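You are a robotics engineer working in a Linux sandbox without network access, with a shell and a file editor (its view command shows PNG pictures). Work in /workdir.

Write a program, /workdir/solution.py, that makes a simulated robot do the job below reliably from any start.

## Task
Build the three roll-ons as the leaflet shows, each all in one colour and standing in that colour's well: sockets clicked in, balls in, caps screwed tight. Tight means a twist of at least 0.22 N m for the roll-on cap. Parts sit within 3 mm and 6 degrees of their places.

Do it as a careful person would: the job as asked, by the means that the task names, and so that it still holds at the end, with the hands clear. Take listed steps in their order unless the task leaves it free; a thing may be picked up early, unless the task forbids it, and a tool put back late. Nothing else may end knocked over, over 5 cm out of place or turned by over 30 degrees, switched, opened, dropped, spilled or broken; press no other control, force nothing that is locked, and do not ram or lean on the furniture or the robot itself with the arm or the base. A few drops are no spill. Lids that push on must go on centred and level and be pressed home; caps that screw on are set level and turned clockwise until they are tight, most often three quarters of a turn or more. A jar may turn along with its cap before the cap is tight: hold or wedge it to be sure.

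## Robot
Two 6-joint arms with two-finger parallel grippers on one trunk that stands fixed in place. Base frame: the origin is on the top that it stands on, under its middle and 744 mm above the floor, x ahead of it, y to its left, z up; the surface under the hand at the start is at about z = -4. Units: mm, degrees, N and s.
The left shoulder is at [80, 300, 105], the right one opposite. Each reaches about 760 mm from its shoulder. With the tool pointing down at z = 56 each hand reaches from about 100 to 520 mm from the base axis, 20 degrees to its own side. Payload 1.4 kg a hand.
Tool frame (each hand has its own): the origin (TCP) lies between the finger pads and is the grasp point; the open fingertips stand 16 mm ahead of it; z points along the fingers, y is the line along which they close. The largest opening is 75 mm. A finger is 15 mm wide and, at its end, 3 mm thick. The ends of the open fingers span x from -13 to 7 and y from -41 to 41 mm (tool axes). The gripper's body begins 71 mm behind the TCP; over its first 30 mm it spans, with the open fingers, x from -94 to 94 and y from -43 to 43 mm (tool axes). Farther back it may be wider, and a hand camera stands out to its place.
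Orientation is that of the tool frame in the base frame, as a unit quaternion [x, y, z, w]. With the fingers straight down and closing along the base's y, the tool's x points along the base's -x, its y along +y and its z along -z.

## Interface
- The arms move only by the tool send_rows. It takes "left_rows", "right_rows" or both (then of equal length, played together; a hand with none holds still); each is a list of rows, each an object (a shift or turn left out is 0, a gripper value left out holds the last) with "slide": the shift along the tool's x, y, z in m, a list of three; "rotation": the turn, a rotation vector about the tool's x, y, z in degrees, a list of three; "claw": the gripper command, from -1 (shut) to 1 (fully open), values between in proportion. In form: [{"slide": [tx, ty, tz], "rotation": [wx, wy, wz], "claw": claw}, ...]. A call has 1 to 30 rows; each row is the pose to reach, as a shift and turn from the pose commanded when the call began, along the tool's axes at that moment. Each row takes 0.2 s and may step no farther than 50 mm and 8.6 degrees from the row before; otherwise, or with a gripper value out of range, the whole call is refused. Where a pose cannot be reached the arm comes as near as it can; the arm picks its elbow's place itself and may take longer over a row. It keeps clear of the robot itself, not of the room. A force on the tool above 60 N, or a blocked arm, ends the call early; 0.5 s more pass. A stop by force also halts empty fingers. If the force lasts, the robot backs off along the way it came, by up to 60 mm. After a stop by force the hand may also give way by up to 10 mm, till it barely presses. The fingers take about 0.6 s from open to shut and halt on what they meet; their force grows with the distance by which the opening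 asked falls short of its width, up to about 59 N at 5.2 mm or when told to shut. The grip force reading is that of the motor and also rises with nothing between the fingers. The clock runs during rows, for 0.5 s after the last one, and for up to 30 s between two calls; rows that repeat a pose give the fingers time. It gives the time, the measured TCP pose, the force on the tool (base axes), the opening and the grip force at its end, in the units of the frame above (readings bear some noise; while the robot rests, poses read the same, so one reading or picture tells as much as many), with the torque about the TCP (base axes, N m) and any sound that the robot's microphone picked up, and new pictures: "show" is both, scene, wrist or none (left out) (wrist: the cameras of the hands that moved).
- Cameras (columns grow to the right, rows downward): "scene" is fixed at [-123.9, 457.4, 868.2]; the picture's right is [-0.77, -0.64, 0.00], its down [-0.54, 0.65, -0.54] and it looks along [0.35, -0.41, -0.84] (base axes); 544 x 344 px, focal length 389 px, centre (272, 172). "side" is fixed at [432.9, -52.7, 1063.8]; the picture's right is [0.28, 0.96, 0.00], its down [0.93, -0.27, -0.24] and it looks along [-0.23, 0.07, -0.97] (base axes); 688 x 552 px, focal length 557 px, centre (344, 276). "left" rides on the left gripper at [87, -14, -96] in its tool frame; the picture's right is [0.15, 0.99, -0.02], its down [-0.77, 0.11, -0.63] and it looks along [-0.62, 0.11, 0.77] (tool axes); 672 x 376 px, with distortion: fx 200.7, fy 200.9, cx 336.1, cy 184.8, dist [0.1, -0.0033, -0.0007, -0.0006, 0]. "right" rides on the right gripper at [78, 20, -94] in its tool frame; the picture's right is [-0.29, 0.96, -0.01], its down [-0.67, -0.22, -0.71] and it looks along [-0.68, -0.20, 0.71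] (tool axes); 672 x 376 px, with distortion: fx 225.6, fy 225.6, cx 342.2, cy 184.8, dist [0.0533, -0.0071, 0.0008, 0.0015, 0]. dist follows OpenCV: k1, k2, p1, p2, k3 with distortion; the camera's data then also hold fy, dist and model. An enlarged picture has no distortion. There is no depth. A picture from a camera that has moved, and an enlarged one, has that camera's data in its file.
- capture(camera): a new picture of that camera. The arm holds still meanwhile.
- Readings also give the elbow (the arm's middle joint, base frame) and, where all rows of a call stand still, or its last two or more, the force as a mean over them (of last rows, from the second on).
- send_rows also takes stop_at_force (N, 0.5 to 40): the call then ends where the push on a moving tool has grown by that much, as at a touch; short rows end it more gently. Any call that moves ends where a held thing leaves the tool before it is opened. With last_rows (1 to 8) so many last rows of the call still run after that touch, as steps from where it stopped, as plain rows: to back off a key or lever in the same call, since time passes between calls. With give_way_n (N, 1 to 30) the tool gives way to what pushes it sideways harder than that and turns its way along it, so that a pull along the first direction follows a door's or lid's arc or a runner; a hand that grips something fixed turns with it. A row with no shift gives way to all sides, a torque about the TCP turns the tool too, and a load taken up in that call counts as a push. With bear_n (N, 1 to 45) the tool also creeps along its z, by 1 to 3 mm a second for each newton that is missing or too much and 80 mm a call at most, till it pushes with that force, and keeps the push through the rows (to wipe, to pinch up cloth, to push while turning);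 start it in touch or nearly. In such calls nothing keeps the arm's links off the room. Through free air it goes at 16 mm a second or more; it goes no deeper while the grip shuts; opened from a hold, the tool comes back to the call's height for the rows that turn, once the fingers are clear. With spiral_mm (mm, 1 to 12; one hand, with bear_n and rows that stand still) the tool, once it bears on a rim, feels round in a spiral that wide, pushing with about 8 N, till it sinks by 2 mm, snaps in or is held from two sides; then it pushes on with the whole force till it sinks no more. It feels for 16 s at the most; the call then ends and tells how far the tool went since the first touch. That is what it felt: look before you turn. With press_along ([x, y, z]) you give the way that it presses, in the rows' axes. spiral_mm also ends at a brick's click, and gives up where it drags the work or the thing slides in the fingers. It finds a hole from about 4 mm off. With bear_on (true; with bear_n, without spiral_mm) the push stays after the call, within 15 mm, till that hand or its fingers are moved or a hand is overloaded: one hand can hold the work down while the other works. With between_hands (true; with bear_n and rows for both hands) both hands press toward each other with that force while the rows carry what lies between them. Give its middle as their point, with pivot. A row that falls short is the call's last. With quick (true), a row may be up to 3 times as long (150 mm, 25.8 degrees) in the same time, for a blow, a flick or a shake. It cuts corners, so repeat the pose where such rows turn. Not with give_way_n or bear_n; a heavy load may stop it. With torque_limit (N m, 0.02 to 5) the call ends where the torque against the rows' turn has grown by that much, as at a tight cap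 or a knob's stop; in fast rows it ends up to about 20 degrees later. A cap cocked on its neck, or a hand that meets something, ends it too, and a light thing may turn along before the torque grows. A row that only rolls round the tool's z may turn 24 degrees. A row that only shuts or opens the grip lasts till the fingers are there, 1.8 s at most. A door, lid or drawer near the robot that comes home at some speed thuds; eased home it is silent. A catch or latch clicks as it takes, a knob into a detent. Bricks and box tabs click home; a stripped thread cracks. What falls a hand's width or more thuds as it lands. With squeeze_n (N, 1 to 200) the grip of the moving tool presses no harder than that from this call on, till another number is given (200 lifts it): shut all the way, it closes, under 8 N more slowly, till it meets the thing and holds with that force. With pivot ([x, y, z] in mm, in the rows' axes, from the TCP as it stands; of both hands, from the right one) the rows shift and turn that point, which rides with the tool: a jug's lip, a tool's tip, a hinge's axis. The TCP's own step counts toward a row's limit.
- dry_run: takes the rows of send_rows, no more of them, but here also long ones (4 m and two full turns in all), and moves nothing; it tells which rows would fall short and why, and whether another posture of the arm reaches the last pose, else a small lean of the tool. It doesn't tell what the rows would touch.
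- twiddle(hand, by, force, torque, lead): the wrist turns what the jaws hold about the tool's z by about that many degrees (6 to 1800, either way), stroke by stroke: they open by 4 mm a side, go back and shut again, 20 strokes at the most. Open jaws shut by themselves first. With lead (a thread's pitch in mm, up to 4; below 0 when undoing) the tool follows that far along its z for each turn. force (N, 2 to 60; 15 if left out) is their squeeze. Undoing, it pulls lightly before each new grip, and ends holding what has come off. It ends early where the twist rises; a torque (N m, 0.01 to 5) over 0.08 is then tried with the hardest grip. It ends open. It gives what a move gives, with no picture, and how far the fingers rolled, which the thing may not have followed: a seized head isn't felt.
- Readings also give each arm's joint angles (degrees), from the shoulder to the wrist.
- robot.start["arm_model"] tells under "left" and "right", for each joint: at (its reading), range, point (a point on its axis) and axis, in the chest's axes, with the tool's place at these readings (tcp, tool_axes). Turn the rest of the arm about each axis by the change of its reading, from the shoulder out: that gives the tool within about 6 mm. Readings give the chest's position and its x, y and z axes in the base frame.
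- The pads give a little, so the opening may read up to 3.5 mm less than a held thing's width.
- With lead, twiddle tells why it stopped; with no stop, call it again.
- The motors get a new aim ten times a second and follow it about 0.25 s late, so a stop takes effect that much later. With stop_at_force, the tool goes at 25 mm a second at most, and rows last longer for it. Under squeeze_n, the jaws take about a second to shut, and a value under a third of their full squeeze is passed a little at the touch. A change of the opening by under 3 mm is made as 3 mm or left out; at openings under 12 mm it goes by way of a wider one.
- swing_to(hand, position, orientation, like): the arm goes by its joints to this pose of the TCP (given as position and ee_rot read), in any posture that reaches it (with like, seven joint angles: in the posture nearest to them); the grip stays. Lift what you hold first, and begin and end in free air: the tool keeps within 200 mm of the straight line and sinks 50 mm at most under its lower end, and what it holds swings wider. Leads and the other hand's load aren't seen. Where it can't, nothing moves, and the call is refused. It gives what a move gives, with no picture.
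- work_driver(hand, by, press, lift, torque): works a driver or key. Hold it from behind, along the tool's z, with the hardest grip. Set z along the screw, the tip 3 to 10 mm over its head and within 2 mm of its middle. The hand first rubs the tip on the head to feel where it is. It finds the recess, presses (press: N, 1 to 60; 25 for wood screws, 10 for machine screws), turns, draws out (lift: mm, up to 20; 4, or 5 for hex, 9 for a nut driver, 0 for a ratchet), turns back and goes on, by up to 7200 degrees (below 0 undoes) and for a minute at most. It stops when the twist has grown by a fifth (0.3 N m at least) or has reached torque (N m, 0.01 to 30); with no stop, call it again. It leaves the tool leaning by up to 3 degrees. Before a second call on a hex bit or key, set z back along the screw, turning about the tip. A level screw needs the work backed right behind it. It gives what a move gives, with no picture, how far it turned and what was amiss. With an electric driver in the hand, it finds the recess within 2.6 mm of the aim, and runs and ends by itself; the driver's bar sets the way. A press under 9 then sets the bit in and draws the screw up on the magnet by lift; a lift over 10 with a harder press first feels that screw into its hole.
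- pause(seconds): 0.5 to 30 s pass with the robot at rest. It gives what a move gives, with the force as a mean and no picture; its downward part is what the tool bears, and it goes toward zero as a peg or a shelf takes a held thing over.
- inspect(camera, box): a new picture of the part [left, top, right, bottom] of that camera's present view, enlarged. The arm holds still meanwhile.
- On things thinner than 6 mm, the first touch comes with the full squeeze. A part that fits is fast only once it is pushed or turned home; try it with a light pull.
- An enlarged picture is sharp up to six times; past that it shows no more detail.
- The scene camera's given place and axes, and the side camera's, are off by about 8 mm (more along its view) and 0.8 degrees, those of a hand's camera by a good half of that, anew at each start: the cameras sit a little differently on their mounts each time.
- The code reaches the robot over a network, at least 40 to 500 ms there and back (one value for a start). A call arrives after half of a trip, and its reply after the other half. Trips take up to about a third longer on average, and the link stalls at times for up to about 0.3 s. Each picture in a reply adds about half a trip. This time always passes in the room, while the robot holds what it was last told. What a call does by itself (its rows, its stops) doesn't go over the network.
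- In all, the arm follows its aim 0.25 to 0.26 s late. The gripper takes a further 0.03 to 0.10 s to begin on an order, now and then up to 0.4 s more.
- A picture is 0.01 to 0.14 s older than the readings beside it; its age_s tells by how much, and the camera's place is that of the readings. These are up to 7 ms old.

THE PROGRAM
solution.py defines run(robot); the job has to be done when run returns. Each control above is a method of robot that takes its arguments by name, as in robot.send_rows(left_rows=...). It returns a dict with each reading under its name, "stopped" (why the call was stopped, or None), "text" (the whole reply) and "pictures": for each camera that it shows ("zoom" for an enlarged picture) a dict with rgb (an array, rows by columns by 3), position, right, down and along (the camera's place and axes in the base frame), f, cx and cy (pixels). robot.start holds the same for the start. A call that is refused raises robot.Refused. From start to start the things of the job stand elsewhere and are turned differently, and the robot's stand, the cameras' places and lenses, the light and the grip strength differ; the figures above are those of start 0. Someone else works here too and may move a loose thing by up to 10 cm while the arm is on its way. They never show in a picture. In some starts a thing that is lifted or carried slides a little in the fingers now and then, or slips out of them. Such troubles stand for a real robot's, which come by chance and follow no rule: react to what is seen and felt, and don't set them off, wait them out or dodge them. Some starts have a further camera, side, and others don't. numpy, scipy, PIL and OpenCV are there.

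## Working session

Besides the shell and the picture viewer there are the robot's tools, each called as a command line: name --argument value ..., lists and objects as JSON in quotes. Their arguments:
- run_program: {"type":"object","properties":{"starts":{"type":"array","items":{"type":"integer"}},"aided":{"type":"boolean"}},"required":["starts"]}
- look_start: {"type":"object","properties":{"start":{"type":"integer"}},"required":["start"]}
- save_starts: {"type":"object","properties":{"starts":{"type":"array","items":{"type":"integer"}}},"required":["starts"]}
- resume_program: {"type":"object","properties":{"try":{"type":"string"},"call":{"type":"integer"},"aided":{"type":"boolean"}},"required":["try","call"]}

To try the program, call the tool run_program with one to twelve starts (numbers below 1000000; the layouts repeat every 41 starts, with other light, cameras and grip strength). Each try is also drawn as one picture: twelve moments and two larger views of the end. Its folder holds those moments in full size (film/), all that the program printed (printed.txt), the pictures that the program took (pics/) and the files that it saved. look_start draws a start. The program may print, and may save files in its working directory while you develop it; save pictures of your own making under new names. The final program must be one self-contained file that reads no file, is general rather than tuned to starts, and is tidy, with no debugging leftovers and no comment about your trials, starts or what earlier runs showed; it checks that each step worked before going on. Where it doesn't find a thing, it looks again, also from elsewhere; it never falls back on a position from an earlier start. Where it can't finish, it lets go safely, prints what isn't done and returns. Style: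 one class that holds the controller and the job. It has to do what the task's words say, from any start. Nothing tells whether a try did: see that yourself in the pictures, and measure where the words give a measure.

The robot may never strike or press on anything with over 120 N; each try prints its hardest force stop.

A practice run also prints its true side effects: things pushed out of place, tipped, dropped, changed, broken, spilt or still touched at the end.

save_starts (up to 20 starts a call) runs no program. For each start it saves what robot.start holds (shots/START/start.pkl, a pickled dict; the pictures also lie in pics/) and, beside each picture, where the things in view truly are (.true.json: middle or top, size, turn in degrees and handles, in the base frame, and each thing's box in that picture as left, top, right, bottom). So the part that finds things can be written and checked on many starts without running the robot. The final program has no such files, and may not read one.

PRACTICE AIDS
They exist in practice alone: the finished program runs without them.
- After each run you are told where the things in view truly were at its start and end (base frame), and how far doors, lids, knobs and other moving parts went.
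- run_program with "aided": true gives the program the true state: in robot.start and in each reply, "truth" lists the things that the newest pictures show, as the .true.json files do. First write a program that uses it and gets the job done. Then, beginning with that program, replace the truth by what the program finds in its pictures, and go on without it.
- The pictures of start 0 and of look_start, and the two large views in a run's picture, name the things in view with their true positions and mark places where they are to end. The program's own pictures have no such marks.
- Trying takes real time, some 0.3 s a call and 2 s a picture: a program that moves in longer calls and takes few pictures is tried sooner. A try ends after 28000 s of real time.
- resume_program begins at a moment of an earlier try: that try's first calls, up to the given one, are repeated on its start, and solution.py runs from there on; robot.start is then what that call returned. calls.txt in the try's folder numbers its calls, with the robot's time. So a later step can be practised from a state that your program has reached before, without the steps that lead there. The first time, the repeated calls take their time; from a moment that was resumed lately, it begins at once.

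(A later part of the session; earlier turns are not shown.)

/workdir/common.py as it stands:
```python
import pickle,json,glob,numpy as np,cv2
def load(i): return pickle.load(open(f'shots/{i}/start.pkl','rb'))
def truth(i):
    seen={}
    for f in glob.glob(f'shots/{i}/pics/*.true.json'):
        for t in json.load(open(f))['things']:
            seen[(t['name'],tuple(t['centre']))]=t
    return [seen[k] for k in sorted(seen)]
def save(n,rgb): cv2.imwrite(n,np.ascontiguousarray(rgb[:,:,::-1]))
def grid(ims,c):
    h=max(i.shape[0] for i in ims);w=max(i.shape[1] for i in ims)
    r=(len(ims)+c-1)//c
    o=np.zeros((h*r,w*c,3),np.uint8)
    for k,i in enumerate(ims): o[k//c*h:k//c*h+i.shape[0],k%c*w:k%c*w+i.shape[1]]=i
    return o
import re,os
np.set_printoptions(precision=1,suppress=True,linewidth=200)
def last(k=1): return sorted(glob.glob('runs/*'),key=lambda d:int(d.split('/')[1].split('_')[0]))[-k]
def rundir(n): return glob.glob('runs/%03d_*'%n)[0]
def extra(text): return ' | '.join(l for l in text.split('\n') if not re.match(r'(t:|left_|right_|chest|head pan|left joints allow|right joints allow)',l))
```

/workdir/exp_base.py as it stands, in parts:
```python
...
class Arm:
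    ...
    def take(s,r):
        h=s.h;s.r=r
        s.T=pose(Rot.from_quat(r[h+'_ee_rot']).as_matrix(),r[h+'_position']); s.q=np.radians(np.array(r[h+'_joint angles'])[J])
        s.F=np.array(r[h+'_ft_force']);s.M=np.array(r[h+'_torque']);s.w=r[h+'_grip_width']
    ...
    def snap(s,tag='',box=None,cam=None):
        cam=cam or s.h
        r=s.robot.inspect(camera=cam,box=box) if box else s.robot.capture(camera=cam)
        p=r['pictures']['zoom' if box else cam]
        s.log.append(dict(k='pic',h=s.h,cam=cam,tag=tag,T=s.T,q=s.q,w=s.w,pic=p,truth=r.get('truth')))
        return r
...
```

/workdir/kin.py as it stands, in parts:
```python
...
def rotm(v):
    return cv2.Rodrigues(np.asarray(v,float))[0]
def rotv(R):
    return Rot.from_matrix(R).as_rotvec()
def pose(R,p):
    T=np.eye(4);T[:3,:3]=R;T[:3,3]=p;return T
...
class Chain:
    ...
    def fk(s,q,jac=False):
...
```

View /workdir/tmp/a.png

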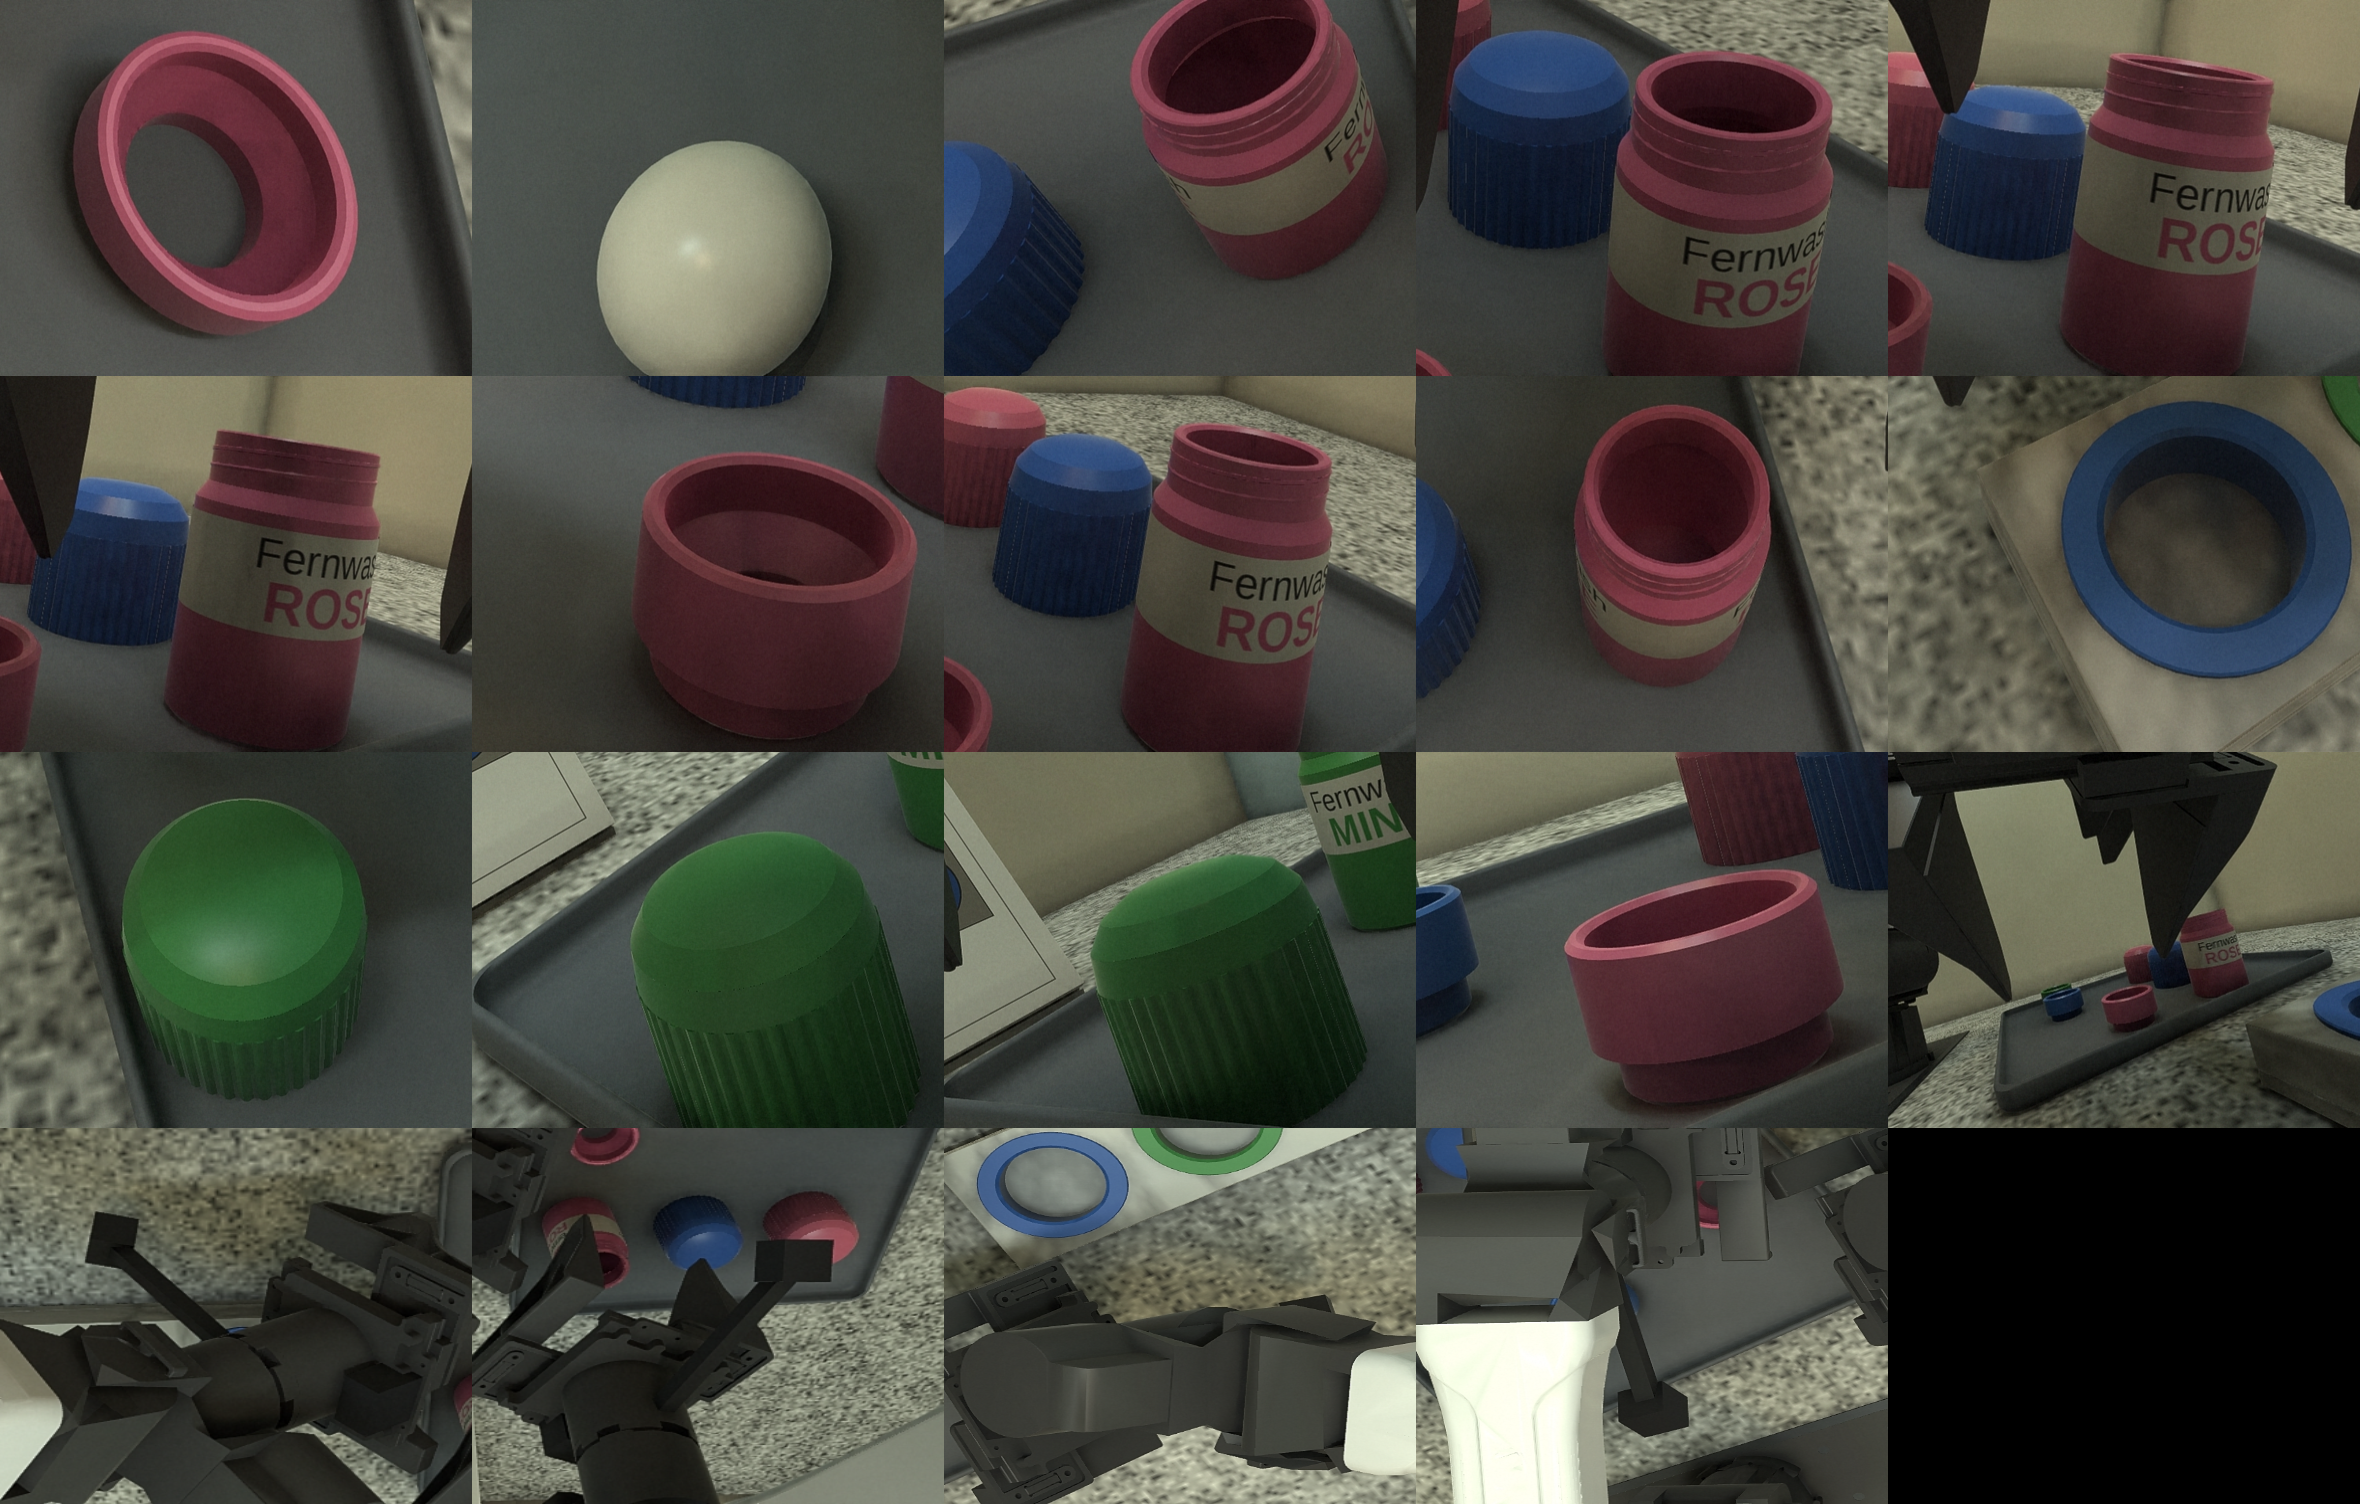

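```bash
cd /workdir; cat > vis0.py <<'E'
import numpy as np, cv2
from kin import *
def unit(v): return v/np.linalg.norm(v,axis=-1,keepdims=True)
def app(T,X): return X@T[:3,:3].T+T[:3,3]
inv=np.linalg.inv
P0=dict(bR=23.4,bz1=55.,bz2=58.5,bN=20.8,bH=70.3,l0=29.,l1=52.,bc=1.,bc2=.5,sP=16.5,sz=9.,sR=20.7,sH=25.5,sc=.7,sc0=.8,sh=12.,sz2=4.,cR=24.7,cz1=39.,cR1=24.3,cr2=20.5,cz2=44.5,cz3=47,cH=48.,wR=34.,wH=30.,wt=1.,wI=24.5,wF=6.,pitch=79.,ball=17.1)
def profiles(P):
    g=type('o',(),P)
    return dict(
     bottle=np.array([(0,0,1),(g.bR-g.bc,0,1),(g.bR,g.bc,1),(g.bR,g.l0,0),(g.bR,g.l1,1),(g.bR,g.bz1,1),(g.bN,g.bz2,1),(g.bN,g.bH-g.bc2,1),(g.bN-g.bc2,g.bH,1),(0,g.bH,1)]),
     socket=np.array([(g.sh,0,1),(g.sP-g.sc0,0,1),(g.sP,g.sc0,1),(g.sP,g.sz,1),(g.sR,g.sz,1),(g.sR,g.sH-g.sc,1),(g.sR-g.sc,g.sH,1),(17.6,g.sH,1),(17.6,16,1),(g.sh,g.sz2,1),(g.sh,0,1),(g.sh+.1,0,1)]),
     cap=np.array([(0,0,1),(g.cR,0,1),(g.cR,32,1),(g.cR1,32.5,1),(g.cR1,g.cz1,1),(g.cr2,g.cz2,1),(11,g.cz3,1),(0,g.cH,1)]),
     well=np.array([(g.wR+5,g.wH-g.wt,0),(g.wR,g.wH-g.wt,1),(g.wR,g.wH,1),(g.wI+2,g.wH,1),(g.wI,g.wH-2,1),(g.wI,g.wF,0),(0,g.wF,0)]),
     ball=np.array([(g.ball*np.sin(a),g.ball*(1-np.cos(a)),1) for a in np.linspace(0,np.pi,25)]))
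class View:
    def __init__(s,p):
        u,_,v=np.linalg.svd(np.array([p['right'],p['down'],p['along']]).T)
        s.T=pose(u@v,p['position']);s.K=np.array([[p['f'],0,p['cx']-.5],[0,p.get('fy',p['f']),p['cy']-.5],[0,0,1]])
        s.dist=np.array(p.get('dist',np.zeros(5)),float);s.rgb=p['rgb'];s.f=p['f']
        im=cv2.GaussianBlur(s.rgb.astype(np.float32),(0,0),.7)
        g=im.reshape(-1,3)[::7];sat=(g.max(1)-g.min(1))/(g.max(1)+1);g=g[(sat<.3)&(g.max(1)>40)]
        wb=np.median(g/g.mean(1,keepdims=True),0); s.im=im=im/wb
        r,g,b=im.transpose(2,0,1);m=im.max(2)+12
        s.tone={'pink':(r-g-np.maximum(g-b,0))/m,'green':(g-np.maximum(r,b))/m,'blue':(b-r-np.maximum(g-.75*b,0)*2)/m*.85,'white':np.log(im.min(2)+8)*.5}
    def proj(s,c):
        x=c[:,:2]/np.maximum(c[:,2:],1);k1,k2,p1,p2,k3=s.dist;r2=np.minimum((x**2).sum(1,keepdims=True),4);a,b=x[:,:1],x[:,1:]
        x=x*(1+k1*r2+k2*r2**2)+np.c_[2*p1*a*b+p2*(r2+2*a*a),p1*(r2+2*b*b)+2*p2*a*b]
        return x@s.K[:2,:2].T+s.K[:2,2]
    def rays(s,uv):
        x=cv2.undistortPointsIter(uv.reshape(-1,1,2).astype(float),s.K,s.dist,None,None,(1,20,0))[:,0]
        return unit(np.c_[x,np.ones(len(x))])
def contour(pr,c,step=2.):
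    """vertex param u, angle, tangent, outward"""
    d=np.diff(pr[:,:2],axis=0);L=np.linalg.norm(d,axis=1);d=d/L[:,None];n=np.c_[d[:,1],-d[:,0]]
    rho=np.hypot(c[0],c[1]);pc=np.arctan2(c[1],c[0]);U=[];A=[];T=[];O=[]
    def rev(v,a): return np.c_[v[0]*np.cos(a),v[0]*np.sin(a),v[1]+0*a]
    for j in range(len(d)):
        r,z,col=pr[j]
        if col and abs(n[j,0])>1e-3:
            k=(r-n[j,1]*(c[2]-z)/n[j,0])/rho
            if abs(k)<1 and n[j,0]>0:
                m=int(round(L[j]/step))
                for sg in (-1,1):
                    a=np.full(m,pc+sg*np.arccos(k));U.append(j+(np.arange(m)+.5)/max(m,1));A.append(a);T.append(rev(d[j],a));O.append(rev(n[j],a))
        if j==0:continue
        a=np.arange(0,2*np.pi,step/r)
        f=[n[i,0]*(rho*np.cos(a-pc)-r)+n[i,1]*(c[2]-z)>0 for i in (j-1,j)]
        if col and pr[j-1,2]:
            if d[j-1]@n[j]<=0: continue
            a=a[f[0]!=f[1]];o=n[j-1]+n[j]
        elif col!=pr[j-1,2]:
            a=a[f[0]&f[1]];o=-d[j-1] if col else d[j]
        else: continue
        U.append(j+0*a);A.append(a);T.append(np.c_[-np.sin(a),np.cos(a),0*a]);O.append(rev(o,a))
    return np.concatenate(U),np.concatenate(A),np.vstack(T),np.vstack(O)
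def surf(pr,U,A):
    i=np.arange(len(pr));r=np.interp(U,i,pr[:,0]);return np.c_[r*np.cos(A),r*np.sin(A),np.interp(U,i,pr[:,1])]
def cast(pr,c,D):
    best=np.full(len(D),np.inf);col=np.zeros(len(D))
    a0=(D[:,:2]**2).sum(1);b0=D[:,:2]@c[:2];c0=c[:2]@c[:2]
    with np.errstate(all='ignore'):
      for (r0,z0,k),(r1,z1,_) in zip(pr[:-1],pr[1:]):
        if abs(z1-z0)<1e-6:
            t=(z0-c[2])/D[:,2];r=np.sqrt(a0*t*t+2*b0*t+c0);hits=[(t,(r-r0)*(r-r1)<=0)]
        else:
            m=(r1-r0)/(z1-z0);e=r0+m*(c[2]-z0);a=a0-(m*D[:,2])**2;b=b0-e*m*D[:,2];q=np.sqrt(b*b-a*(c0-e*e));hits=[]
            for t in ((-b-q)/a,(-b+q)/a):
                z=c[2]+t*D[:,2];hits.append((t,(z-z0)*(z-z1)<=0))
        for t,ok in hits:
            ok=ok&(t>0)&(t<best);best[ok]=t[ok];col[ok]=k
    return best,col
def edges(v,Tc,parts,k,PR,reach):
    p=parts[k];pr=PR[p['kind']];M=inv(Tc)@p['T'];c=inv(M)[:3,3]
    U,A,T,O=contour(pr,c,max(1.5,2*np.linalg.norm(c)/v.f));X=app(M,surf(pr,U,A));N=unit(np.cross(X,T@M[:3,:3].T));N*=np.sign((N*(O@M[:3,:3].T)).sum(1))[:,None]
    uv=v.proj(X);H,W=v.rgb.shape[:2]
    ok=(X[:,2]>20)&(uv>3).all(1)&(uv<[W-4,H-4]).all(1)&(np.hypot(X[:,0],X[:,1])<2*X[:,2])
    if ok.sum()<5:return None
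    U,A,X,N,uv=U[ok],A[ok],X[ok],N[ok],uv[ok];n=len(U)
    D=unit(np.vstack([X-.4*N,X+.3*N,X+2*N]));best=np.full(3*n,np.inf);same=np.zeros(3*n,bool);who=np.full(3*n,-1)
    for i,q in enumerate(parts):
        Mi=inv(q['T'])@Tc;Dq=D@Mi[:3,:3].T
        if np.linalg.norm(np.cross(Dq,Mi[:3,3]-[0,0,30]),axis=1).min()>50:continue
        t,col=cast(PR[q['kind']],Mi[:3,3],Dq);b=t<best;best[b]=t[b];who[b]=i;same[b]=(col[b]>0)&(q['col']==p['col'])
    ok=same[:n]&(who[:n]==k)&~same[n:2*n]&~same[2*n:]
    if ok.sum()<5:return None
    U,A,X,N,uv=U[ok],A[ok],X[ok],N[ok],uv[ok]
    t2=unit(v.proj(X+.1*unit(np.cross(X,N)))-uv);n2=np.c_[t2[:,1],-t2[:,0]];n2*=np.sign((n2*(v.proj(X+.1*N)-uv)).sum(1))[:,None]
    Lp=max(2.5,reach*v.f/np.median(X[:,2]));ts=np.arange(-np.ceil(Lp)-4,np.ceil(Lp)+4.1,.5)
    G=(uv[:,None]+ts[None,:,None]*n2[:,None]).astype(np.float32)
    S=cv2.remap(v.tone[p['col']],G[...,0],G[...,1],cv2.INTER_LINEAR,borderMode=cv2.BORDER_REPLICATE)
    C=cv2.remap(v.im,G[...,0],G[...,1],cv2.INTER_LINEAR,borderMode=cv2.BORDER_REPLICATE)
    if p['col']!='white':S=np.clip(S,0,.4)
    g=S[:,3:-13]-S[:,13:-3];g=g*(1-.4*(ts[8:-8]/(Lp+1))**2);i=g.argmax(1);ar=np.arange(len(i));ok=g[ar,i]>.13
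    Wd=C[ar[:,None],i[:,None]+np.arange(17)];dv=Wd[:,1:4].mean(1)-Wd[:,-4:-1].mean(1)
    al=-np.diff((Wd*dv[:,None]).sum(2),axis=1);al=np.maximum(al-.35*al.max(1,keepdims=True),0)+1e-9
    off=ts[i]+.25+.5*(al@np.arange(16))/al.sum(1)
    e=uv+off[:,None]*n2;ok&=(e>1).all(1)&(e<[W-2,H-2]).all(1)
    m=unit(np.cross(v.rays(e),v.rays(e+t2)));m*=np.sign((m*N).sum(1))[:,None]
    return dict(U=U[ok],A=A[ok],m=m[ok],e=e[ok],uv=uv,k=k,n=len(ok))
def draw(v,obs,z=1):
    im=cv2.resize(v.rgb,None,fx=z,fy=z,interpolation=cv2.INTER_CUBIC)
    for o in obs:
        for pts,c in ((o['uv'],(255,255,0)),(o['e'],(0,255,255))):
            for u in pts: cv2.circle(im,tuple(int(x) for x in (u+.5)*z),0 if z==1 else 1,c,-1)
    return im
E
cat > ba0.py <<'E'
from common import *; from vis0 import *
from scipy.optimize import least_squares
def parts_from_truth(T,start,P,s=1.):
    out=[];h=[t for t in T if 'holder' in t['name']][0]
    zt=np.mean([t['centre'][2]-t['size'][2]/2 for t in T if t['name'] in('roll-on bottle','ball socket','roll-on cap')])
    for t in T:
        k={'roll-on bottle':'bottle','ball socket':'socket','roll-on cap':'cap','roller ball':'ball'}.get(t['name'])
        if k: out.append(dict(kind=k,T=pose(np.eye(3),t['centre'][:2]+[zt])))
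    a=np.radians(h['yaw'])
    for i,c in zip((-1,0,1),('pink','green','blue')): out.append(dict(kind='well',col=c,T=pose(np.eye(3),[h['centre'][0]+i*P['pitch']*np.cos(a),h['centre'][1]+i*P['pitch']*np.sin(a),zt-4])))
    Vs=[View(p) for p in start['pictures'].values()]
    for p in out:
        if p['kind']=='ball':p['col']='white'
        if 'col' in p:continue
        sc={c:0 for c in('pink','green','blue')}
        for v in Vs:
            uv=v.proj(app(inv(v.T),p['T'][:3,3]+np.random.default_rng(0).uniform([-18,-18,0],[18,18,30],(200,3)))).astype(int)
            uv=uv[(uv>=0).all(1)&(uv<v.rgb.shape[1::-1]).all(1)]
            for c in sc: sc[c]+=(v.tone[c][uv[:,1],uv[:,0]]>.2).sum()
        p['col']=max(sc,key=sc.get)
    return out
def twist(x): return pose(rotm(np.radians(x[3:6])),x[:3])
def fitcam(vs,Tc,parts,PR,reaches=(14,10,7,5,3,2,1.5,1)):
    T0=Tc.copy()
    for reach in reaches:
        obs=[[o for k in range(len(parts)) if (o:=edges(v,Tc,parts,k,PR,reach)) and len(o['U'])>3] for v in vs]
        al=[(v,o) for v,ob in zip(vs,obs) for o in ob]
        if not al: return Tc,obs
        X=np.vstack([app(parts[o['k']]['T'],surf(PR[parts[o['k']]['kind']],o['U'],o['A'])) for v,o in al]);m=np.vstack([o['m'] for v,o in al])
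        for it in range(6):
            Y=app(inv(Tc),X);r=(Y*m).sum(1);w=1/(1+(r/(reach*.3))**2)**2*(200/np.linalg.norm(Y,axis=1))**2/(reach*.5)**2
            Jm=np.c_[m,np.radians(np.cross(Y,m))];D=inv(T0)@Tc;x=np.r_[D[:3,3],np.degrees(rotv(D[:3,:3]))];pw=np.r_[[1/100]*3,[1/9]*3]
            Tc=Tc@twist(np.linalg.solve(Jm.T@(Jm*w[:,None])+np.diag(pw),Jm.T@(w*r)-pw*x))
    return Tc,obs
def shots(L):
    S=[]
    for e in L:
        if e['k']=='pic' and e['cam']==e['h']:
            v=View(e['pic'])
            if e['tag'].endswith('z') and S and S[-1]['h']==e['h'] and np.allclose(S[-1]['T'],e['T']): S[-1]['vs'].append(v)
            else: S.append(dict(e,vs=[v],Tc=v.T.copy()))
    return S
if __name__=='__main__':
    S=shots(pickle.load(open(rundir(4)+'/log.pkl','rb'))+pickle.load(open(rundir(5)+'/log.pkl','rb')))
    S=[s for s in S if s['tag']!='claw' and '[400, -' not in s['tag'] and s['tag']!='holder']
    P=dict(P0);parts=parts_from_truth(truth(5),load(5),P);X0=np.array([p['T'][:3,3] for p in parts]);keys=[k for k in P if k!='pitch']
    for rnd in range(5):
        PR=profiles(P)
        for s in S: s['Tc'],s['obs']=fitcam(s['vs'],s['Tc'],parts,PR,(14,14,10,7,5,3,2) if rnd==0 else (2,1.5) if rnd<3 else (1,))
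        nk=len(keys);npt=len(parts);N=nk+2*npt+2+6*len(S);Hs=np.zeros((N,N));g=np.zeros(N);rr=[]
        PRd=[profiles(dict(P,**{k:P[k]+.01})) for k in keys]
        for si,s in enumerate(S):
            for v,ob in zip(s['vs'],s['obs']):
                for o in ob:
                    p=parts[o['k']];x=surf(PR[p['kind']],o['U'],o['A']);Y=app(inv(s['Tc'])@p['T'],x);m=o['m'];r=(Y*m).sum(1);mw=m@s['Tc'][:3,:3].T
                    sg=np.linalg.norm(Y,axis=1)*(.2/v.f+.0004);w=1/sg**2/(1+(r/sg/(6 if rnd<2 else 3))**2)**2;rr.append(r/sg)
                    Jm=np.c_[np.array([((surf(d[p['kind']],o['U'],o['A'])-x)*mw).sum(1)*100 for d in PRd]).T,mw,-m,-np.radians(np.cross(Y,m))]
                    ix=np.r_[np.arange(nk),nk+2*o['k']+np.arange(2),nk+2*npt+(p['kind']=='well'),nk+2*npt+2+6*si+np.arange(6)]
                    Hs[np.ix_(ix,ix)]+=Jm.T@(Jm*w[:,None]);g[ix]-=Jm.T@(w*r)
        Xn=np.array([p['T'][:3,3] for p in parts])
        pw=np.r_[[100 if k=='wH' else 2. for k in keys],np.repeat([1 if p['kind']=='well' else 100 for p in parts],2),100,1,[.01]*(6*len(S))];cur=np.r_[[P[k]-P0[k] for k in keys],(Xn-X0)[:,:2].ravel(),(Xn-X0)[[0,-1],2],np.zeros(6*len(S))]
        C=inv(Hs+np.diag(pw));d=C@(g-pw*cur)
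        for i,k in enumerate(keys):P[k]+=d[i]
        for i,p in enumerate(parts):p['T'][:2,3]+=d[nk+2*i:nk+2*i+2];p['T'][2,3]+=d[nk+2*npt+(p['kind']=='well')]
        for si,s in enumerate(S):i=nk+2*npt+2+6*si;s['Tc']=s['Tc']@twist(d[i:i+6]);s['sd']=np.sqrt(np.diag(C)[i:i+6])
        print(rnd,np.median(abs(np.concatenate(rr))))
    print({k:round(float(v),2) for k,v in P.items()});Xn=np.array([p['T'][:3,3] for p in parts]);print((Xn-X0).T,np.linalg.norm(Xn[-1]-Xn[-3])/2)
    for s in S:
        Tt=s['Tc']@inv(s['vs'][0].T)@s['T'];D=inv(s['T'])@Tt
        print(s['h'][0],np.degrees(s['q']).round().astype(int),'base',Tt[:3,3]-s['T'][:3,3],np.degrees(rotv(Tt[:3,:3]@s['T'][:3,:3].T)),'tool',D[:3,3],np.degrees(rotv(D[:3,:3])),'sd %.2f'%s['sd'][3:].max())
    save('tmp/a.png',grid([draw(S[i]['vs'][-1],S[i]['obs'][-1]) for i in (2,9,-1,-3,-5,-9)],2))
E
time python3 ba0.py
```

```text
0 1.4701052860901807
1 0.7390889894548055
2 0.627629878384416
3 0.5718978020656218
4 0.5563676129710939
{'bR': 23.21, 'bz1': 53.15, 'bz2': 56.85, 'bN': 20.65, 'bH': 69.38, 'l0': 26.07, 'l1': 49.59, 'bc': 0.84, 'bc2': 0.24, 'sP': 16.85, 'sz': 7.97, 'sR': 20.48, 'sH': 25.0, 'sc': 0.44, 'sc0': 0.45, 'sh': 11.7, 'sz2': 1.11, 'cR': 24.81, 'cz1': 38.77, 'cR1': 23.72, 'cr2': 19.49, 'cz2': 44.47, 'cz3': 47.9, 'cH': 48.0, 'wR': 33.95, 'wH': 29.92, 'wt': 2.03, 'wI': 23.8, 'wF': 9.28, 'pitch': 79.0, 'ball': 17.01}
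[[ 0.1  0.4 -0.4 -0.1  0.4 -0.3  0.1  0.  -0.2 -0.3  0.   0.2 -0.1 -0.3 -0.5]
 [-0.5 -0.2  0.4 -0.   0.2  0.   0.2 -0.1  0.3  0.2 -0.1 -0.4 -1.   0.9  2.8]
 [ 0.   0.   0.   0.   0.   0.   0.   0.   0.   0.   0.   0.  -1.3 -1.3 -1.3]] 80.87894872912496
l [ 1 25 75 80 89  1] base [-0.3  3.4  7.5] [-1.2  2.3  0.5] tool [ 0.4  3.4 -7.5] [ 1.2  2.3 -0.6] sd 0.12
l [ 0 15 83 82 90  1] base [0.3 1.5 6.3] [-0.9  2.6  0.6] tool [-0.3  1.4 -6.3] [ 0.9  2.6 -0.6] sd 0.10
l [ 0  0 95 85 90  0] base [0.7 1.3 5.9] [-0.8  2.4  0.6] tool [-0.8  1.2 -5.9] [ 0.8  2.4 -0.6] sd 0.08
l [ 0 14 86 87 90  0] base [2.8 1.5 7. ] [-0.8  2.4  0.7] tool [-1.8  1.5 -7.3] [ 0.9  2.4 -0.6] sd 0.09
l [-7  3 97 78 90 43] base [-2.  -0.   6.1] [-1.4  2.5  0.3] tool [ 1.3  1.4 -6.2] [-1.   2.7 -0.4] sd 0.08
l [  7   4  97  78  90 -42] base [0.7 2.8 5.6] [-0.2  2.3  0.9] tool [ 1.6  2.4 -5.6] [ 1.9  1.4 -0.9] sd 0.06
l [  9  -5 103  51  90   0] base [-0.1  3.8 -3.2] [0.5 4.5 0.7] tool [2.3 3.8 2.4] [-0.1  4.5 -0.7] sd 1.96
l [38 21 78 79 91  1] base [ 3.4 10.1  5.3] [1.6 2.2 0.8] tool [ 3.1 10.3 -5.1] [-0.   2.7 -0.8] sd 0.06
l [46 37 60 81 91  1] base [ 4.8 11.6  4.5] [2.1 1.9 0.9] tool [ 4.5 11.7 -4.4] [-0.2  2.9 -0.8] sd 0.06
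l [46 17 84 59 92  1] base [ 2.1 13.5  0.2] [2.3 2.4 0.6] tool [ 7.5 11.1 -2.7] [-0.1  3.3 -0.5] sd 0.09
l [ 47   0 110  30  92   1] base [ 0.3 14.8 -4.8] [2.4 2.2 0.3] tool [11.  10.7 -2.8] [-0.3  3.2 -0.1] sd 0.05
l [ 54   4 104  39 118  35] base [-1.4 13.8 -4.3] [2.3 1.7 0.1] tool [ 5.8 13.3  0.6] [-1.5  2.1  1.2] sd 0.12
l [ 40   3 105  38  66 -34] base [ 2.2 12.6 -3.1] [2.3 2.5 0.1] tool [11.3  4.3 -5.3] [ 1.6  2.7 -1.4] sd 0.07
r [ 0 26 72 83 89  0] base [ 1.7 -1.7 -2.7] [ 0.1 -3.5 -4.3] tool [-1.8 -1.8  2.6] [-0.2 -3.6  4.2] sd 0.06
r [ 0  0 95 85 90  0] base [ 1.5 -1.4 -1.6] [ 0.4 -3.6 -4.2] tool [-1.5 -1.4  1.6] [-0.4 -3.6  4.2] sd 0.05
r [ 0 14 86 87 90  0] base [ 1.7 -2.4 -4.5] [-0.2 -4.  -4.5] tool [-2.3 -2.5  4.2] [-0.4 -4.   4.4] sd 0.05
r [  6   4  97  79  90 -43] base [ 0.6  0.3 -0.7] [ 0.6 -3.1 -4.5] tool [-0.6 -0.3  0.7] [ 2.  -2.4  4.5] sd 0.05
r [-6  4 97 78 90 43] base [-0.  -4.6 -0.9] [ 0.  -4.  -4.1] tool [-3.5 -3.1  0.9] [-3.  -2.7  4.1] sd 0.05
r [  8  -5 103  51  91   0] base [ 0.7 -0.6  7. ] [ 2.7 -2.8 -3.7] tool [-4.1 -0.7 -5.7] [-0.1 -3.1  4.3] sd 0.10
r [37 21 77 80 92  1] base [-1.1  6.4 -3. ] [ 2.1 -2.7 -4.4] tool [-2.9  5.9  2.9] [ 0.  -3.3  4.5] sd 0.05
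r [46 37 60 82 91  1] base [-1.9  7.9 -3.9] [ 2.3 -2.  -4.5] tool [-4.1  7.   3.8] [-0.1 -3.   4.5] sd 0.05
r [46 17 84 59 91  1] base [-2.9  8.4  1.4] [ 3.2 -0.9 -4. ] tool [-4.2  8.  -0.1] [-0.2 -2.8  4.3] sd 0.05
r [ 46   0 110  30  91   1] base [-5.   6.8  7. ] [ 4.1 -0.1 -3.1] tool [-5.5  8.3 -4.5] [-0.1 -2.9  4.2] sd 0.10
r [ 39   3 105  38  66 -34] base [-6.1  7.7  6. ] [ 2.1  0.3 -3. ] tool [-8.9  7.2 -0.6] [ 1.4 -1.9  2.8] sd 0.04
r [ 53   4 104  39 117  35] base [-5.5  6.6  5.5] [ 5.4 -1.6 -2.8] tool [-0.6  7.5 -6.9] [-1.9 -2.5  5.4] sd 0.06
l [ 0 -1 98 83 90  0] base [0.1 1.  6.2] [-0.7  2.4  0.6] tool [-0.1  1.  -6.2] [ 0.7  2.4 -0.6] sd 0.06
r [ 0 -1 98 83 90  0] base [ 1.9 -1.  -1. ] [ 0.4 -3.5 -4.2] tool [-1.9 -1.   1. ] [-0.3 -3.5  4.2] sd 0.04
l [38  8 90 73 90  0] base [ 2.2 11.1  4.1] [1.6 2.7 0.7] tool [ 4.3 10.1 -4.9] [ 0.3  3.1 -0.8] sd 0.04
l [ 39   3 104  71 109  84] base [-2.   9.1  3. ] [1.  2.4 0.7] tool [-5.7  7.8 -1.3] [-2.5  1.   0.1] sd 0.02
l [ 44   3 117  59 135  88] base [-3.6  7.5  1.6] [1.1 2.  0.5] tool [-3.1  7.9  0.8] [-1.9  0.6  1.2] sd 0.02
l [ 44   3 121  54 135  88] base [-3.3  7.7  1.8] [1.2 2.  0.5] tool [-3.6  7.8  0.9] [-2.   0.6  1.3] sd 0.02
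l [ 45 -18 132  55 124  72] base [-3.2  8.8  0.8] [1.4 2.2 0.2] tool [-1.8  9.2  0.3] [-2.   1.2  1.1] sd 0.02
l [ 45   1 112  67 138  90] base [-3.1  7.3  1.3] [1.1 1.9 0.5] tool [-3.   7.4  1.3] [-1.8  0.6  1.2] sd 0.02
l [16 18 83 78 91  0] base [1.3 4.8 6.1] [0.4 2.6 0.6] tool [-0.  5. -6.] [ 0.4  2.6 -0.6] sd 0.04
l [41 30 74 76 90  0] base [ 4.6 11.2  5.5] [1.7 2.3 0.9] tool [ 3.8 11.5 -5.5] [ 0.2  2.9 -0.9] sd 0.04
r [13 30 69 81 90  0] base [ 1.8  0.7 -3.3] [ 0.6 -3.2 -4.6] tool [-1.9  0.3  3.3] [ 0.1 -3.3  4.6] sd 0.05
r [ 25  -6 119  35 114  32] base [-1.3  1.1  6.8] [ 4.2 -3.7 -3. ] tool [-3.1  0.7 -6.2] [-2.  -2.5  5.4] sd 0.03
r [ 30  -4 131  23 126  45] base [-1.6  0.5  7. ] [ 4.7 -4.2 -2.7] tool [-3.8 -0.2 -6. ] [-2.3 -1.8  6.2] sd 0.02
r [ 60  16 110  10  68 -22] base [-7.9  7.2  5.6] [ 2.   1.6 -2.7] tool [-9.1  7.9  1.6] [ 1. -2.  3.] sd 0.02
real	0m23.599s
user	0m23.447s
sys	0m0.728s
```

View /workdir/tmp/a.png

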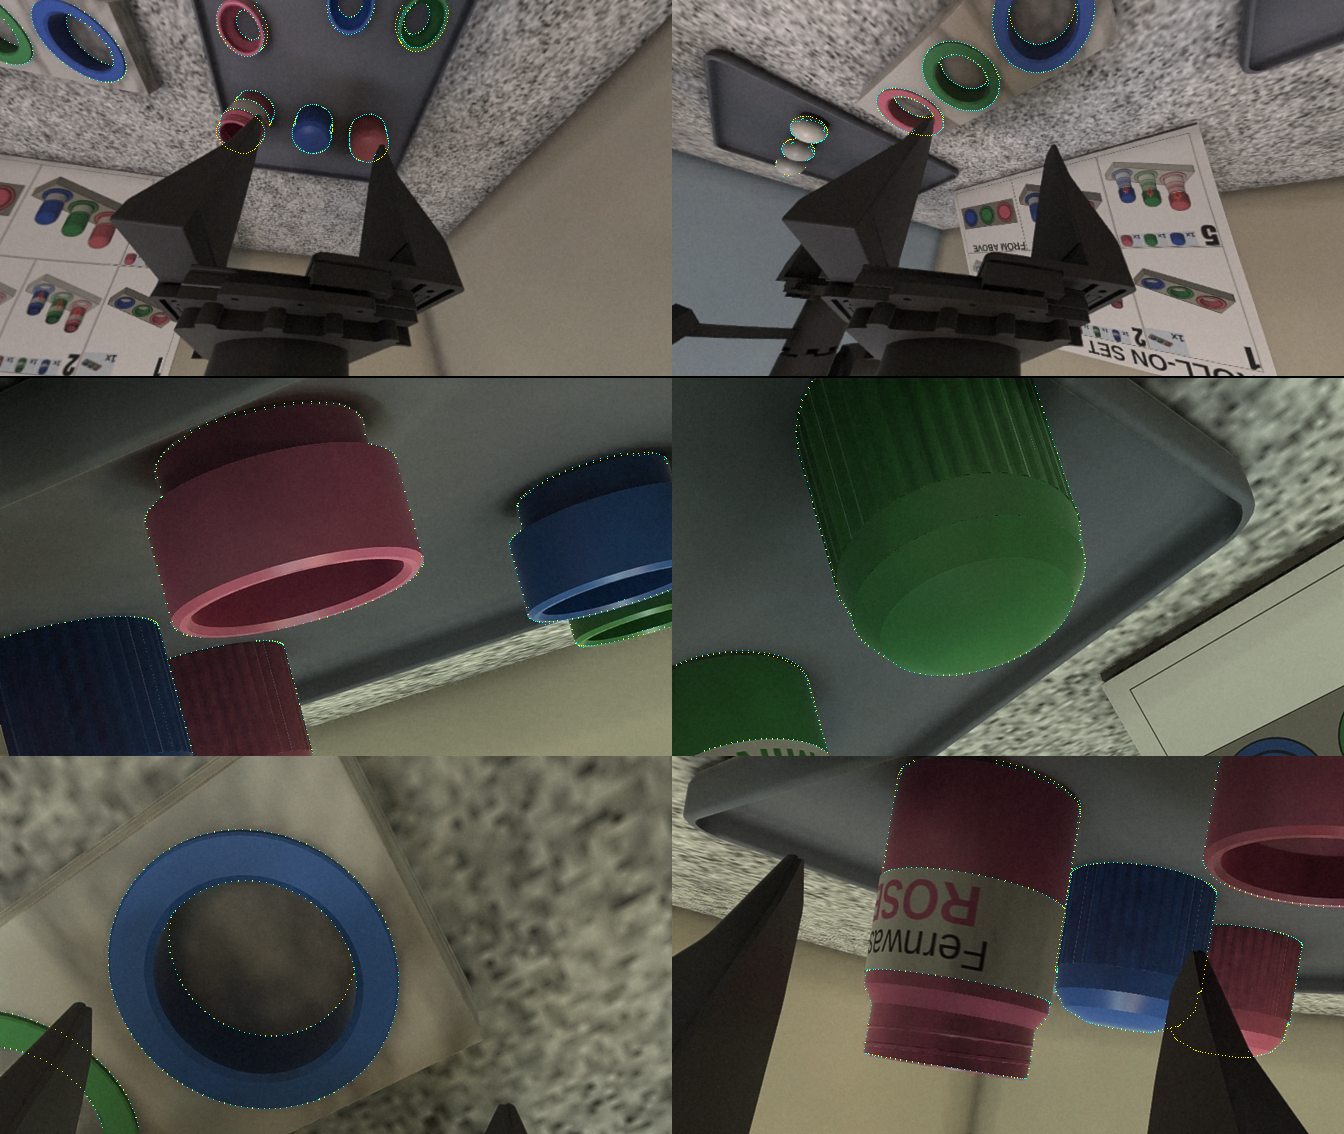

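```bash
cd /workdir; cat >> ba0.py <<'E'
    pickle.dump([dict(h=s['h'],q=s['q'],T=s['T'],Tc=s['Tc'],Tv=s['vs'][0].T,sd=s['sd']) for s in S],open('tmp/poses5.pkl','wb'))
E
python3 ba0.py >/dev/null; cat > km0.py <<'E'
from common import *; from vis0 import *
np.set_printoptions(precision=2)
S=[s for s in pickle.load(open('tmp/poses5.pkl','rb')) if s['sd'][3:].max()<.2]
st=load(5)
for h in ('left','right'):
    ch=Chain(st['arm_model'][h],np.array([0,0,105.]));SS=[s for s in S if s['h']==h]
    print(h,'mount spread',np.std([ (inv(s['T'])@s['Tv'])[:3,3] for s in SS],0),np.std([np.degrees(rotv((inv(s['T'])@s['Tv'])[:3,:3])) for s in SS],0), 'fk',np.std([ch.fk(s['q'])[:3,3]-s['T'][:3,3] for s in SS],0))
    F=[];Y=[]
    for s in SS:
        Tt=s['Tc']@inv(s['Tv'])@s['T'];T,Jm,A,P=ch.fk(s['q'],True);R=T[:3,:3]
        Y.append(np.r_[Tt[:3,3]-s['T'][:3,3],np.degrees(rotv(Tt[:3,:3]@s['T'][:3,:3].T))])
        Jm[:3]*=np.pi/180
        pts=[((P[1]+P[2])/2,1.4,1),((P[2]+P[3])/2,1.,2),(P[4],.45,3),(P[5],.4,4),(T[:3,3]-100*R[:,2],.7,5)]
        tau=np.array([sum(A[i]@np.cross(p-P[i],[0,0,-9.81*m]) for p,m,l in pts if l>=i)/1000 for i in range(6)])
        d=T[:3,3]-P[0];B=np.eye(6);B[:3,3:]=np.cross(np.eye(3),d).T*np.pi/180
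        M=np.zeros((6,6));M[:3,:3]=R;M[3:,3:]=R
        dq=s['q']-ch.at
        F.append(dict(off=(Jm,3),gain=(Jm*dq,2),quad=(Jm*(1-np.cos(dq)),2),sag=((Jm*tau)[:,1:5],.5),base=(B,np.r_[3,3,3,.5,.5,.5]),mount=(M,np.r_[4,4,4,.5,.5,.5])))
    Y=np.array(Y);w=np.tile([1/.4]*3+[1/.12]*3,len(Y))
    for keys in (['off','mount'],['off','mount','gain'],['off','mount','gain','sag'],['off','mount','gain','quad'],['off','mount','gain','sag','quad'],['off','mount','gain','sag','base'],['off','mount','gain','sag','quad','base']):
        A=np.vstack([np.hstack([f[k][0]*f[k][1] for k in keys]) for f in F]);Aw=A*w[:,None]
        x=np.linalg.solve(Aw.T@Aw+np.eye(A.shape[1]),Aw.T@(Y.ravel()*w));r=Y-(A@x).reshape(-1,6)
        print(keys,r.std(0))
    i=0
    for k in keys: n=F[0][k][0].shape[1];print('  ',k,x[i:i+n]*F[0][k][1]);i+=n
    print(r[:,:3].T.round(1))
E
python3 km0.py
```

```text
left mount spread [0.33 0.22 0.2 ] [0.07 0.07 0.05] fk [0.19 0.22 0.3 ]
['off', 'mount'] [1.21 3.25 1.8  0.34 0.33 0.19]
['off', 'mount', 'gain'] [1.09 1.54 1.17 0.4  0.25 0.41]
['off', 'mount', 'gain', 'sag'] [0.93 1.57 0.91 0.37 0.21 0.41]
['off', 'mount', 'gain', 'quad'] [0.98 1.31 1.15 0.38 0.27 0.41]
['off', 'mount', 'gain', 'sag', 'quad'] [0.76 1.24 0.76 0.34 0.21 0.41]
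['off', 'mount', 'gain', 'sag', 'base'] [0.47 0.65 0.26 0.13 0.16 0.1 ]
['off', 'mount', 'gain', 'sag', 'quad', 'base'] [0.35 0.61 0.25 0.13 0.16 0.09]
   off [-0.2   1.43  0.25  1.49 -0.79  0.35]
   mount [-0.38  2.63 -7.51  0.06  0.44 -0.04]
   gain [-0.97  0.51 -0.53 -0.43  0.25 -0.16]
   sag [-0.1   0.21  0.49  0.07]
   quad [ 1.78 -0.58  0.3  -1.55 -1.1   0.06]
   base [11.42  0.82 -0.77 -0.01 -1.16  0.01]
[[-0.2  0.2  0.1  0.6 -0.1 -0.4  0.3 -0.   0.2 -0.6 -0.5 -0.  -0.5  0.3  0.3 -0.3 -0.1 -0.3  0.4  0.6  0.3]
 [ 1.1 -0.6 -0.5 -0.3  0.3  0.5  0.6  0.5 -0.1  0.2 -0.1 -1.1 -0.7  0.9  0.1 -0.  -0.  -0.5  0.2 -1.2  0.8]
 [ 0.4 -0.2 -0.2 -0.4 -0.   0.2  0.1 -0.2 -0.3 -0.1 -0.1 -0.   0.1  0.6  0.1  0.1  0.2 -0.1  0.3 -0.4 -0.2]]
right mount spread [0.21 0.18 0.14] [0.08 0.05 0.05] fk [0.12 0.18 0.22]
['off', 'mount'] [1.17 3.03 3.19 0.43 0.47 0.16]
['off', 'mount', 'gain'] [1.04 1.32 1.01 0.32 0.39 0.48]
['off', 'mount', 'gain', 'sag'] [1.11 1.26 0.83 0.28 0.37 0.48]
['off', 'mount', 'gain', 'quad'] [0.88 1.26 0.9  0.27 0.37 0.5 ]
['off', 'mount', 'gain', 'sag', 'quad'] [0.92 1.16 0.83 0.25 0.38 0.5 ]
['off', 'mount', 'gain', 'sag', 'base'] [0.47 0.48 0.31 0.11 0.14 0.12]
['off', 'mount', 'gain', 'sag', 'quad', 'base'] [0.48 0.46 0.3  0.11 0.14 0.12]
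   off [ 0.06  0.46 -0.18 -3.62 -0.08  4.25]
   mount [-1.86 -3.21  3.06 -0.44  0.09  0.16]
   gain [-0.35  0.79  0.02  0.1  -0.28 -0.07]
   sag [-0.02  0.14  0.49 -0.06]
   quad [ 0.58 -0.18  0.31 -0.43 -0.78 -0.06]
   base [-12.77  -2.88   3.42  -0.22  -0.62   0.  ]
[[-0.3 -0.   0.3  0.  -0.7  0.6  0.   0.4  0.1 -0.5 -1.  -0.8  0.4  0.1  0.   0.4  0.7]
 [ 0.1  0.5 -0.5 -0.4  0.1 -0.5 -0.3 -0.4  0.3  0.3  0.8  0.2  0.9 -0.2  0.1 -0.4 -0.6]
 [-0.1  0.2 -0.3  0.2 -0.2  0.2 -0.1  0.5 -0.   0.   0.1 -0.   0.7 -0.7 -0.2  0.  -0.2]]
```

```bash
cd /workdir; sed -i "s/np.r_\[3,3,3,.5,.5,.5\]),mount/np.r_[15,15,15,.01,.01,.01]),tilt=(B[:,3:5],1.),mount/; s/for keys in (.*):$/for keys in (['off','mount','base'],['off','mount','base','sag','tilt'],['off','mount','base','sag','gain'],['off','mount','base','sag']):/" km0.py; python3 km0.py
```

```text
left mount spread [0.33 0.22 0.2 ] [0.07 0.07 0.05] fk [0.19 0.22 0.3 ]
['off', 'mount', 'base'] [0.58 0.79 0.8  0.43 0.19 0.16]
['off', 'mount', 'base', 'sag', 'tilt'] [0.44 0.71 0.37 0.13 0.17 0.16]
['off', 'mount', 'base', 'sag', 'gain'] [0.44 0.76 0.47 0.34 0.19 0.15]
['off', 'mount', 'base', 'sag'] [0.46 0.82 0.45 0.34 0.19 0.17]
   off [-0.32 -0.91  0.5   1.58 -0.51  0.25]
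   mount [-0.13  2.27 -7.52 -0.02  0.17 -0.03]
   base [11.54 -0.05  0.31  0.01 -0.02  0.  ]
   sag [ 0.07  0.17  0.44 -0.42]
[[-0.4  0.3  0.8  1.1  0.1 -0.   0.  -0.6 -0.3 -0.1 -1.  -0.1  0.2  0.   0.2 -0.5 -0.  -0.1 -0.4  0.5  0.3]
 [ 0.8 -0.8 -0.6 -0.5  0.2 -0.1  1.   1.4  0.3 -0.5 -0.7 -1.7 -0.8  0.9  0.7  0.   0.1 -0.5  0.  -0.7  1.6]
 [ 1.5  0.2 -0.4 -0.5  0.3  0.2 -0.3 -0.5 -0.7  0.2 -0.3  0.3 -0.  -0.1 -0.2  0.   0.2 -0.   0.1  0.2 -0.2]]
right mount spread [0.21 0.18 0.14] [0.08 0.05 0.05] fk [0.12 0.18 0.22]
['off', 'mount', 'base'] [0.77 0.81 1.   0.27 0.26 0.16]
['off', 'mount', 'base', 'sag', 'tilt'] [0.51 0.47 0.33 0.11 0.15 0.14]
['off', 'mount', 'base', 'sag', 'gain'] [0.6  0.6  0.48 0.15 0.19 0.15]
['off', 'mount', 'base', 'sag'] [0.6  0.59 0.54 0.15 0.18 0.17]
   off [-0.06 -1.24 -0.98 -3.8   0.24  4.06]
   mount [-1.03 -2.73  3.21 -0.46  0.16  0.15]
   base [-13.31  -1.56   4.3   -0.01  -0.01  -0.  ]
   sag [0.13 0.31 0.35 0.27]
[[-0.   0.1  0.6  0.1 -1.   0.9 -0.2  0.2 -0.1 -0.4 -1.1 -1.2  0.5  0.2  0.2  0.4  0.8]
 [ 0.3  0.6 -0.4  0.1  0.1 -0.3 -0.6 -1.   0.2  0.5  1.1  0.3  1.  -0.4 -0.1 -0.9 -0.5]
 [ 0.8 -0.1 -0.3  0.1  0.1  1.2 -0.6  0.  -0.3  0.   0.3 -0.4  0.4  0.3  0.1 -0.6 -1.1]]
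```

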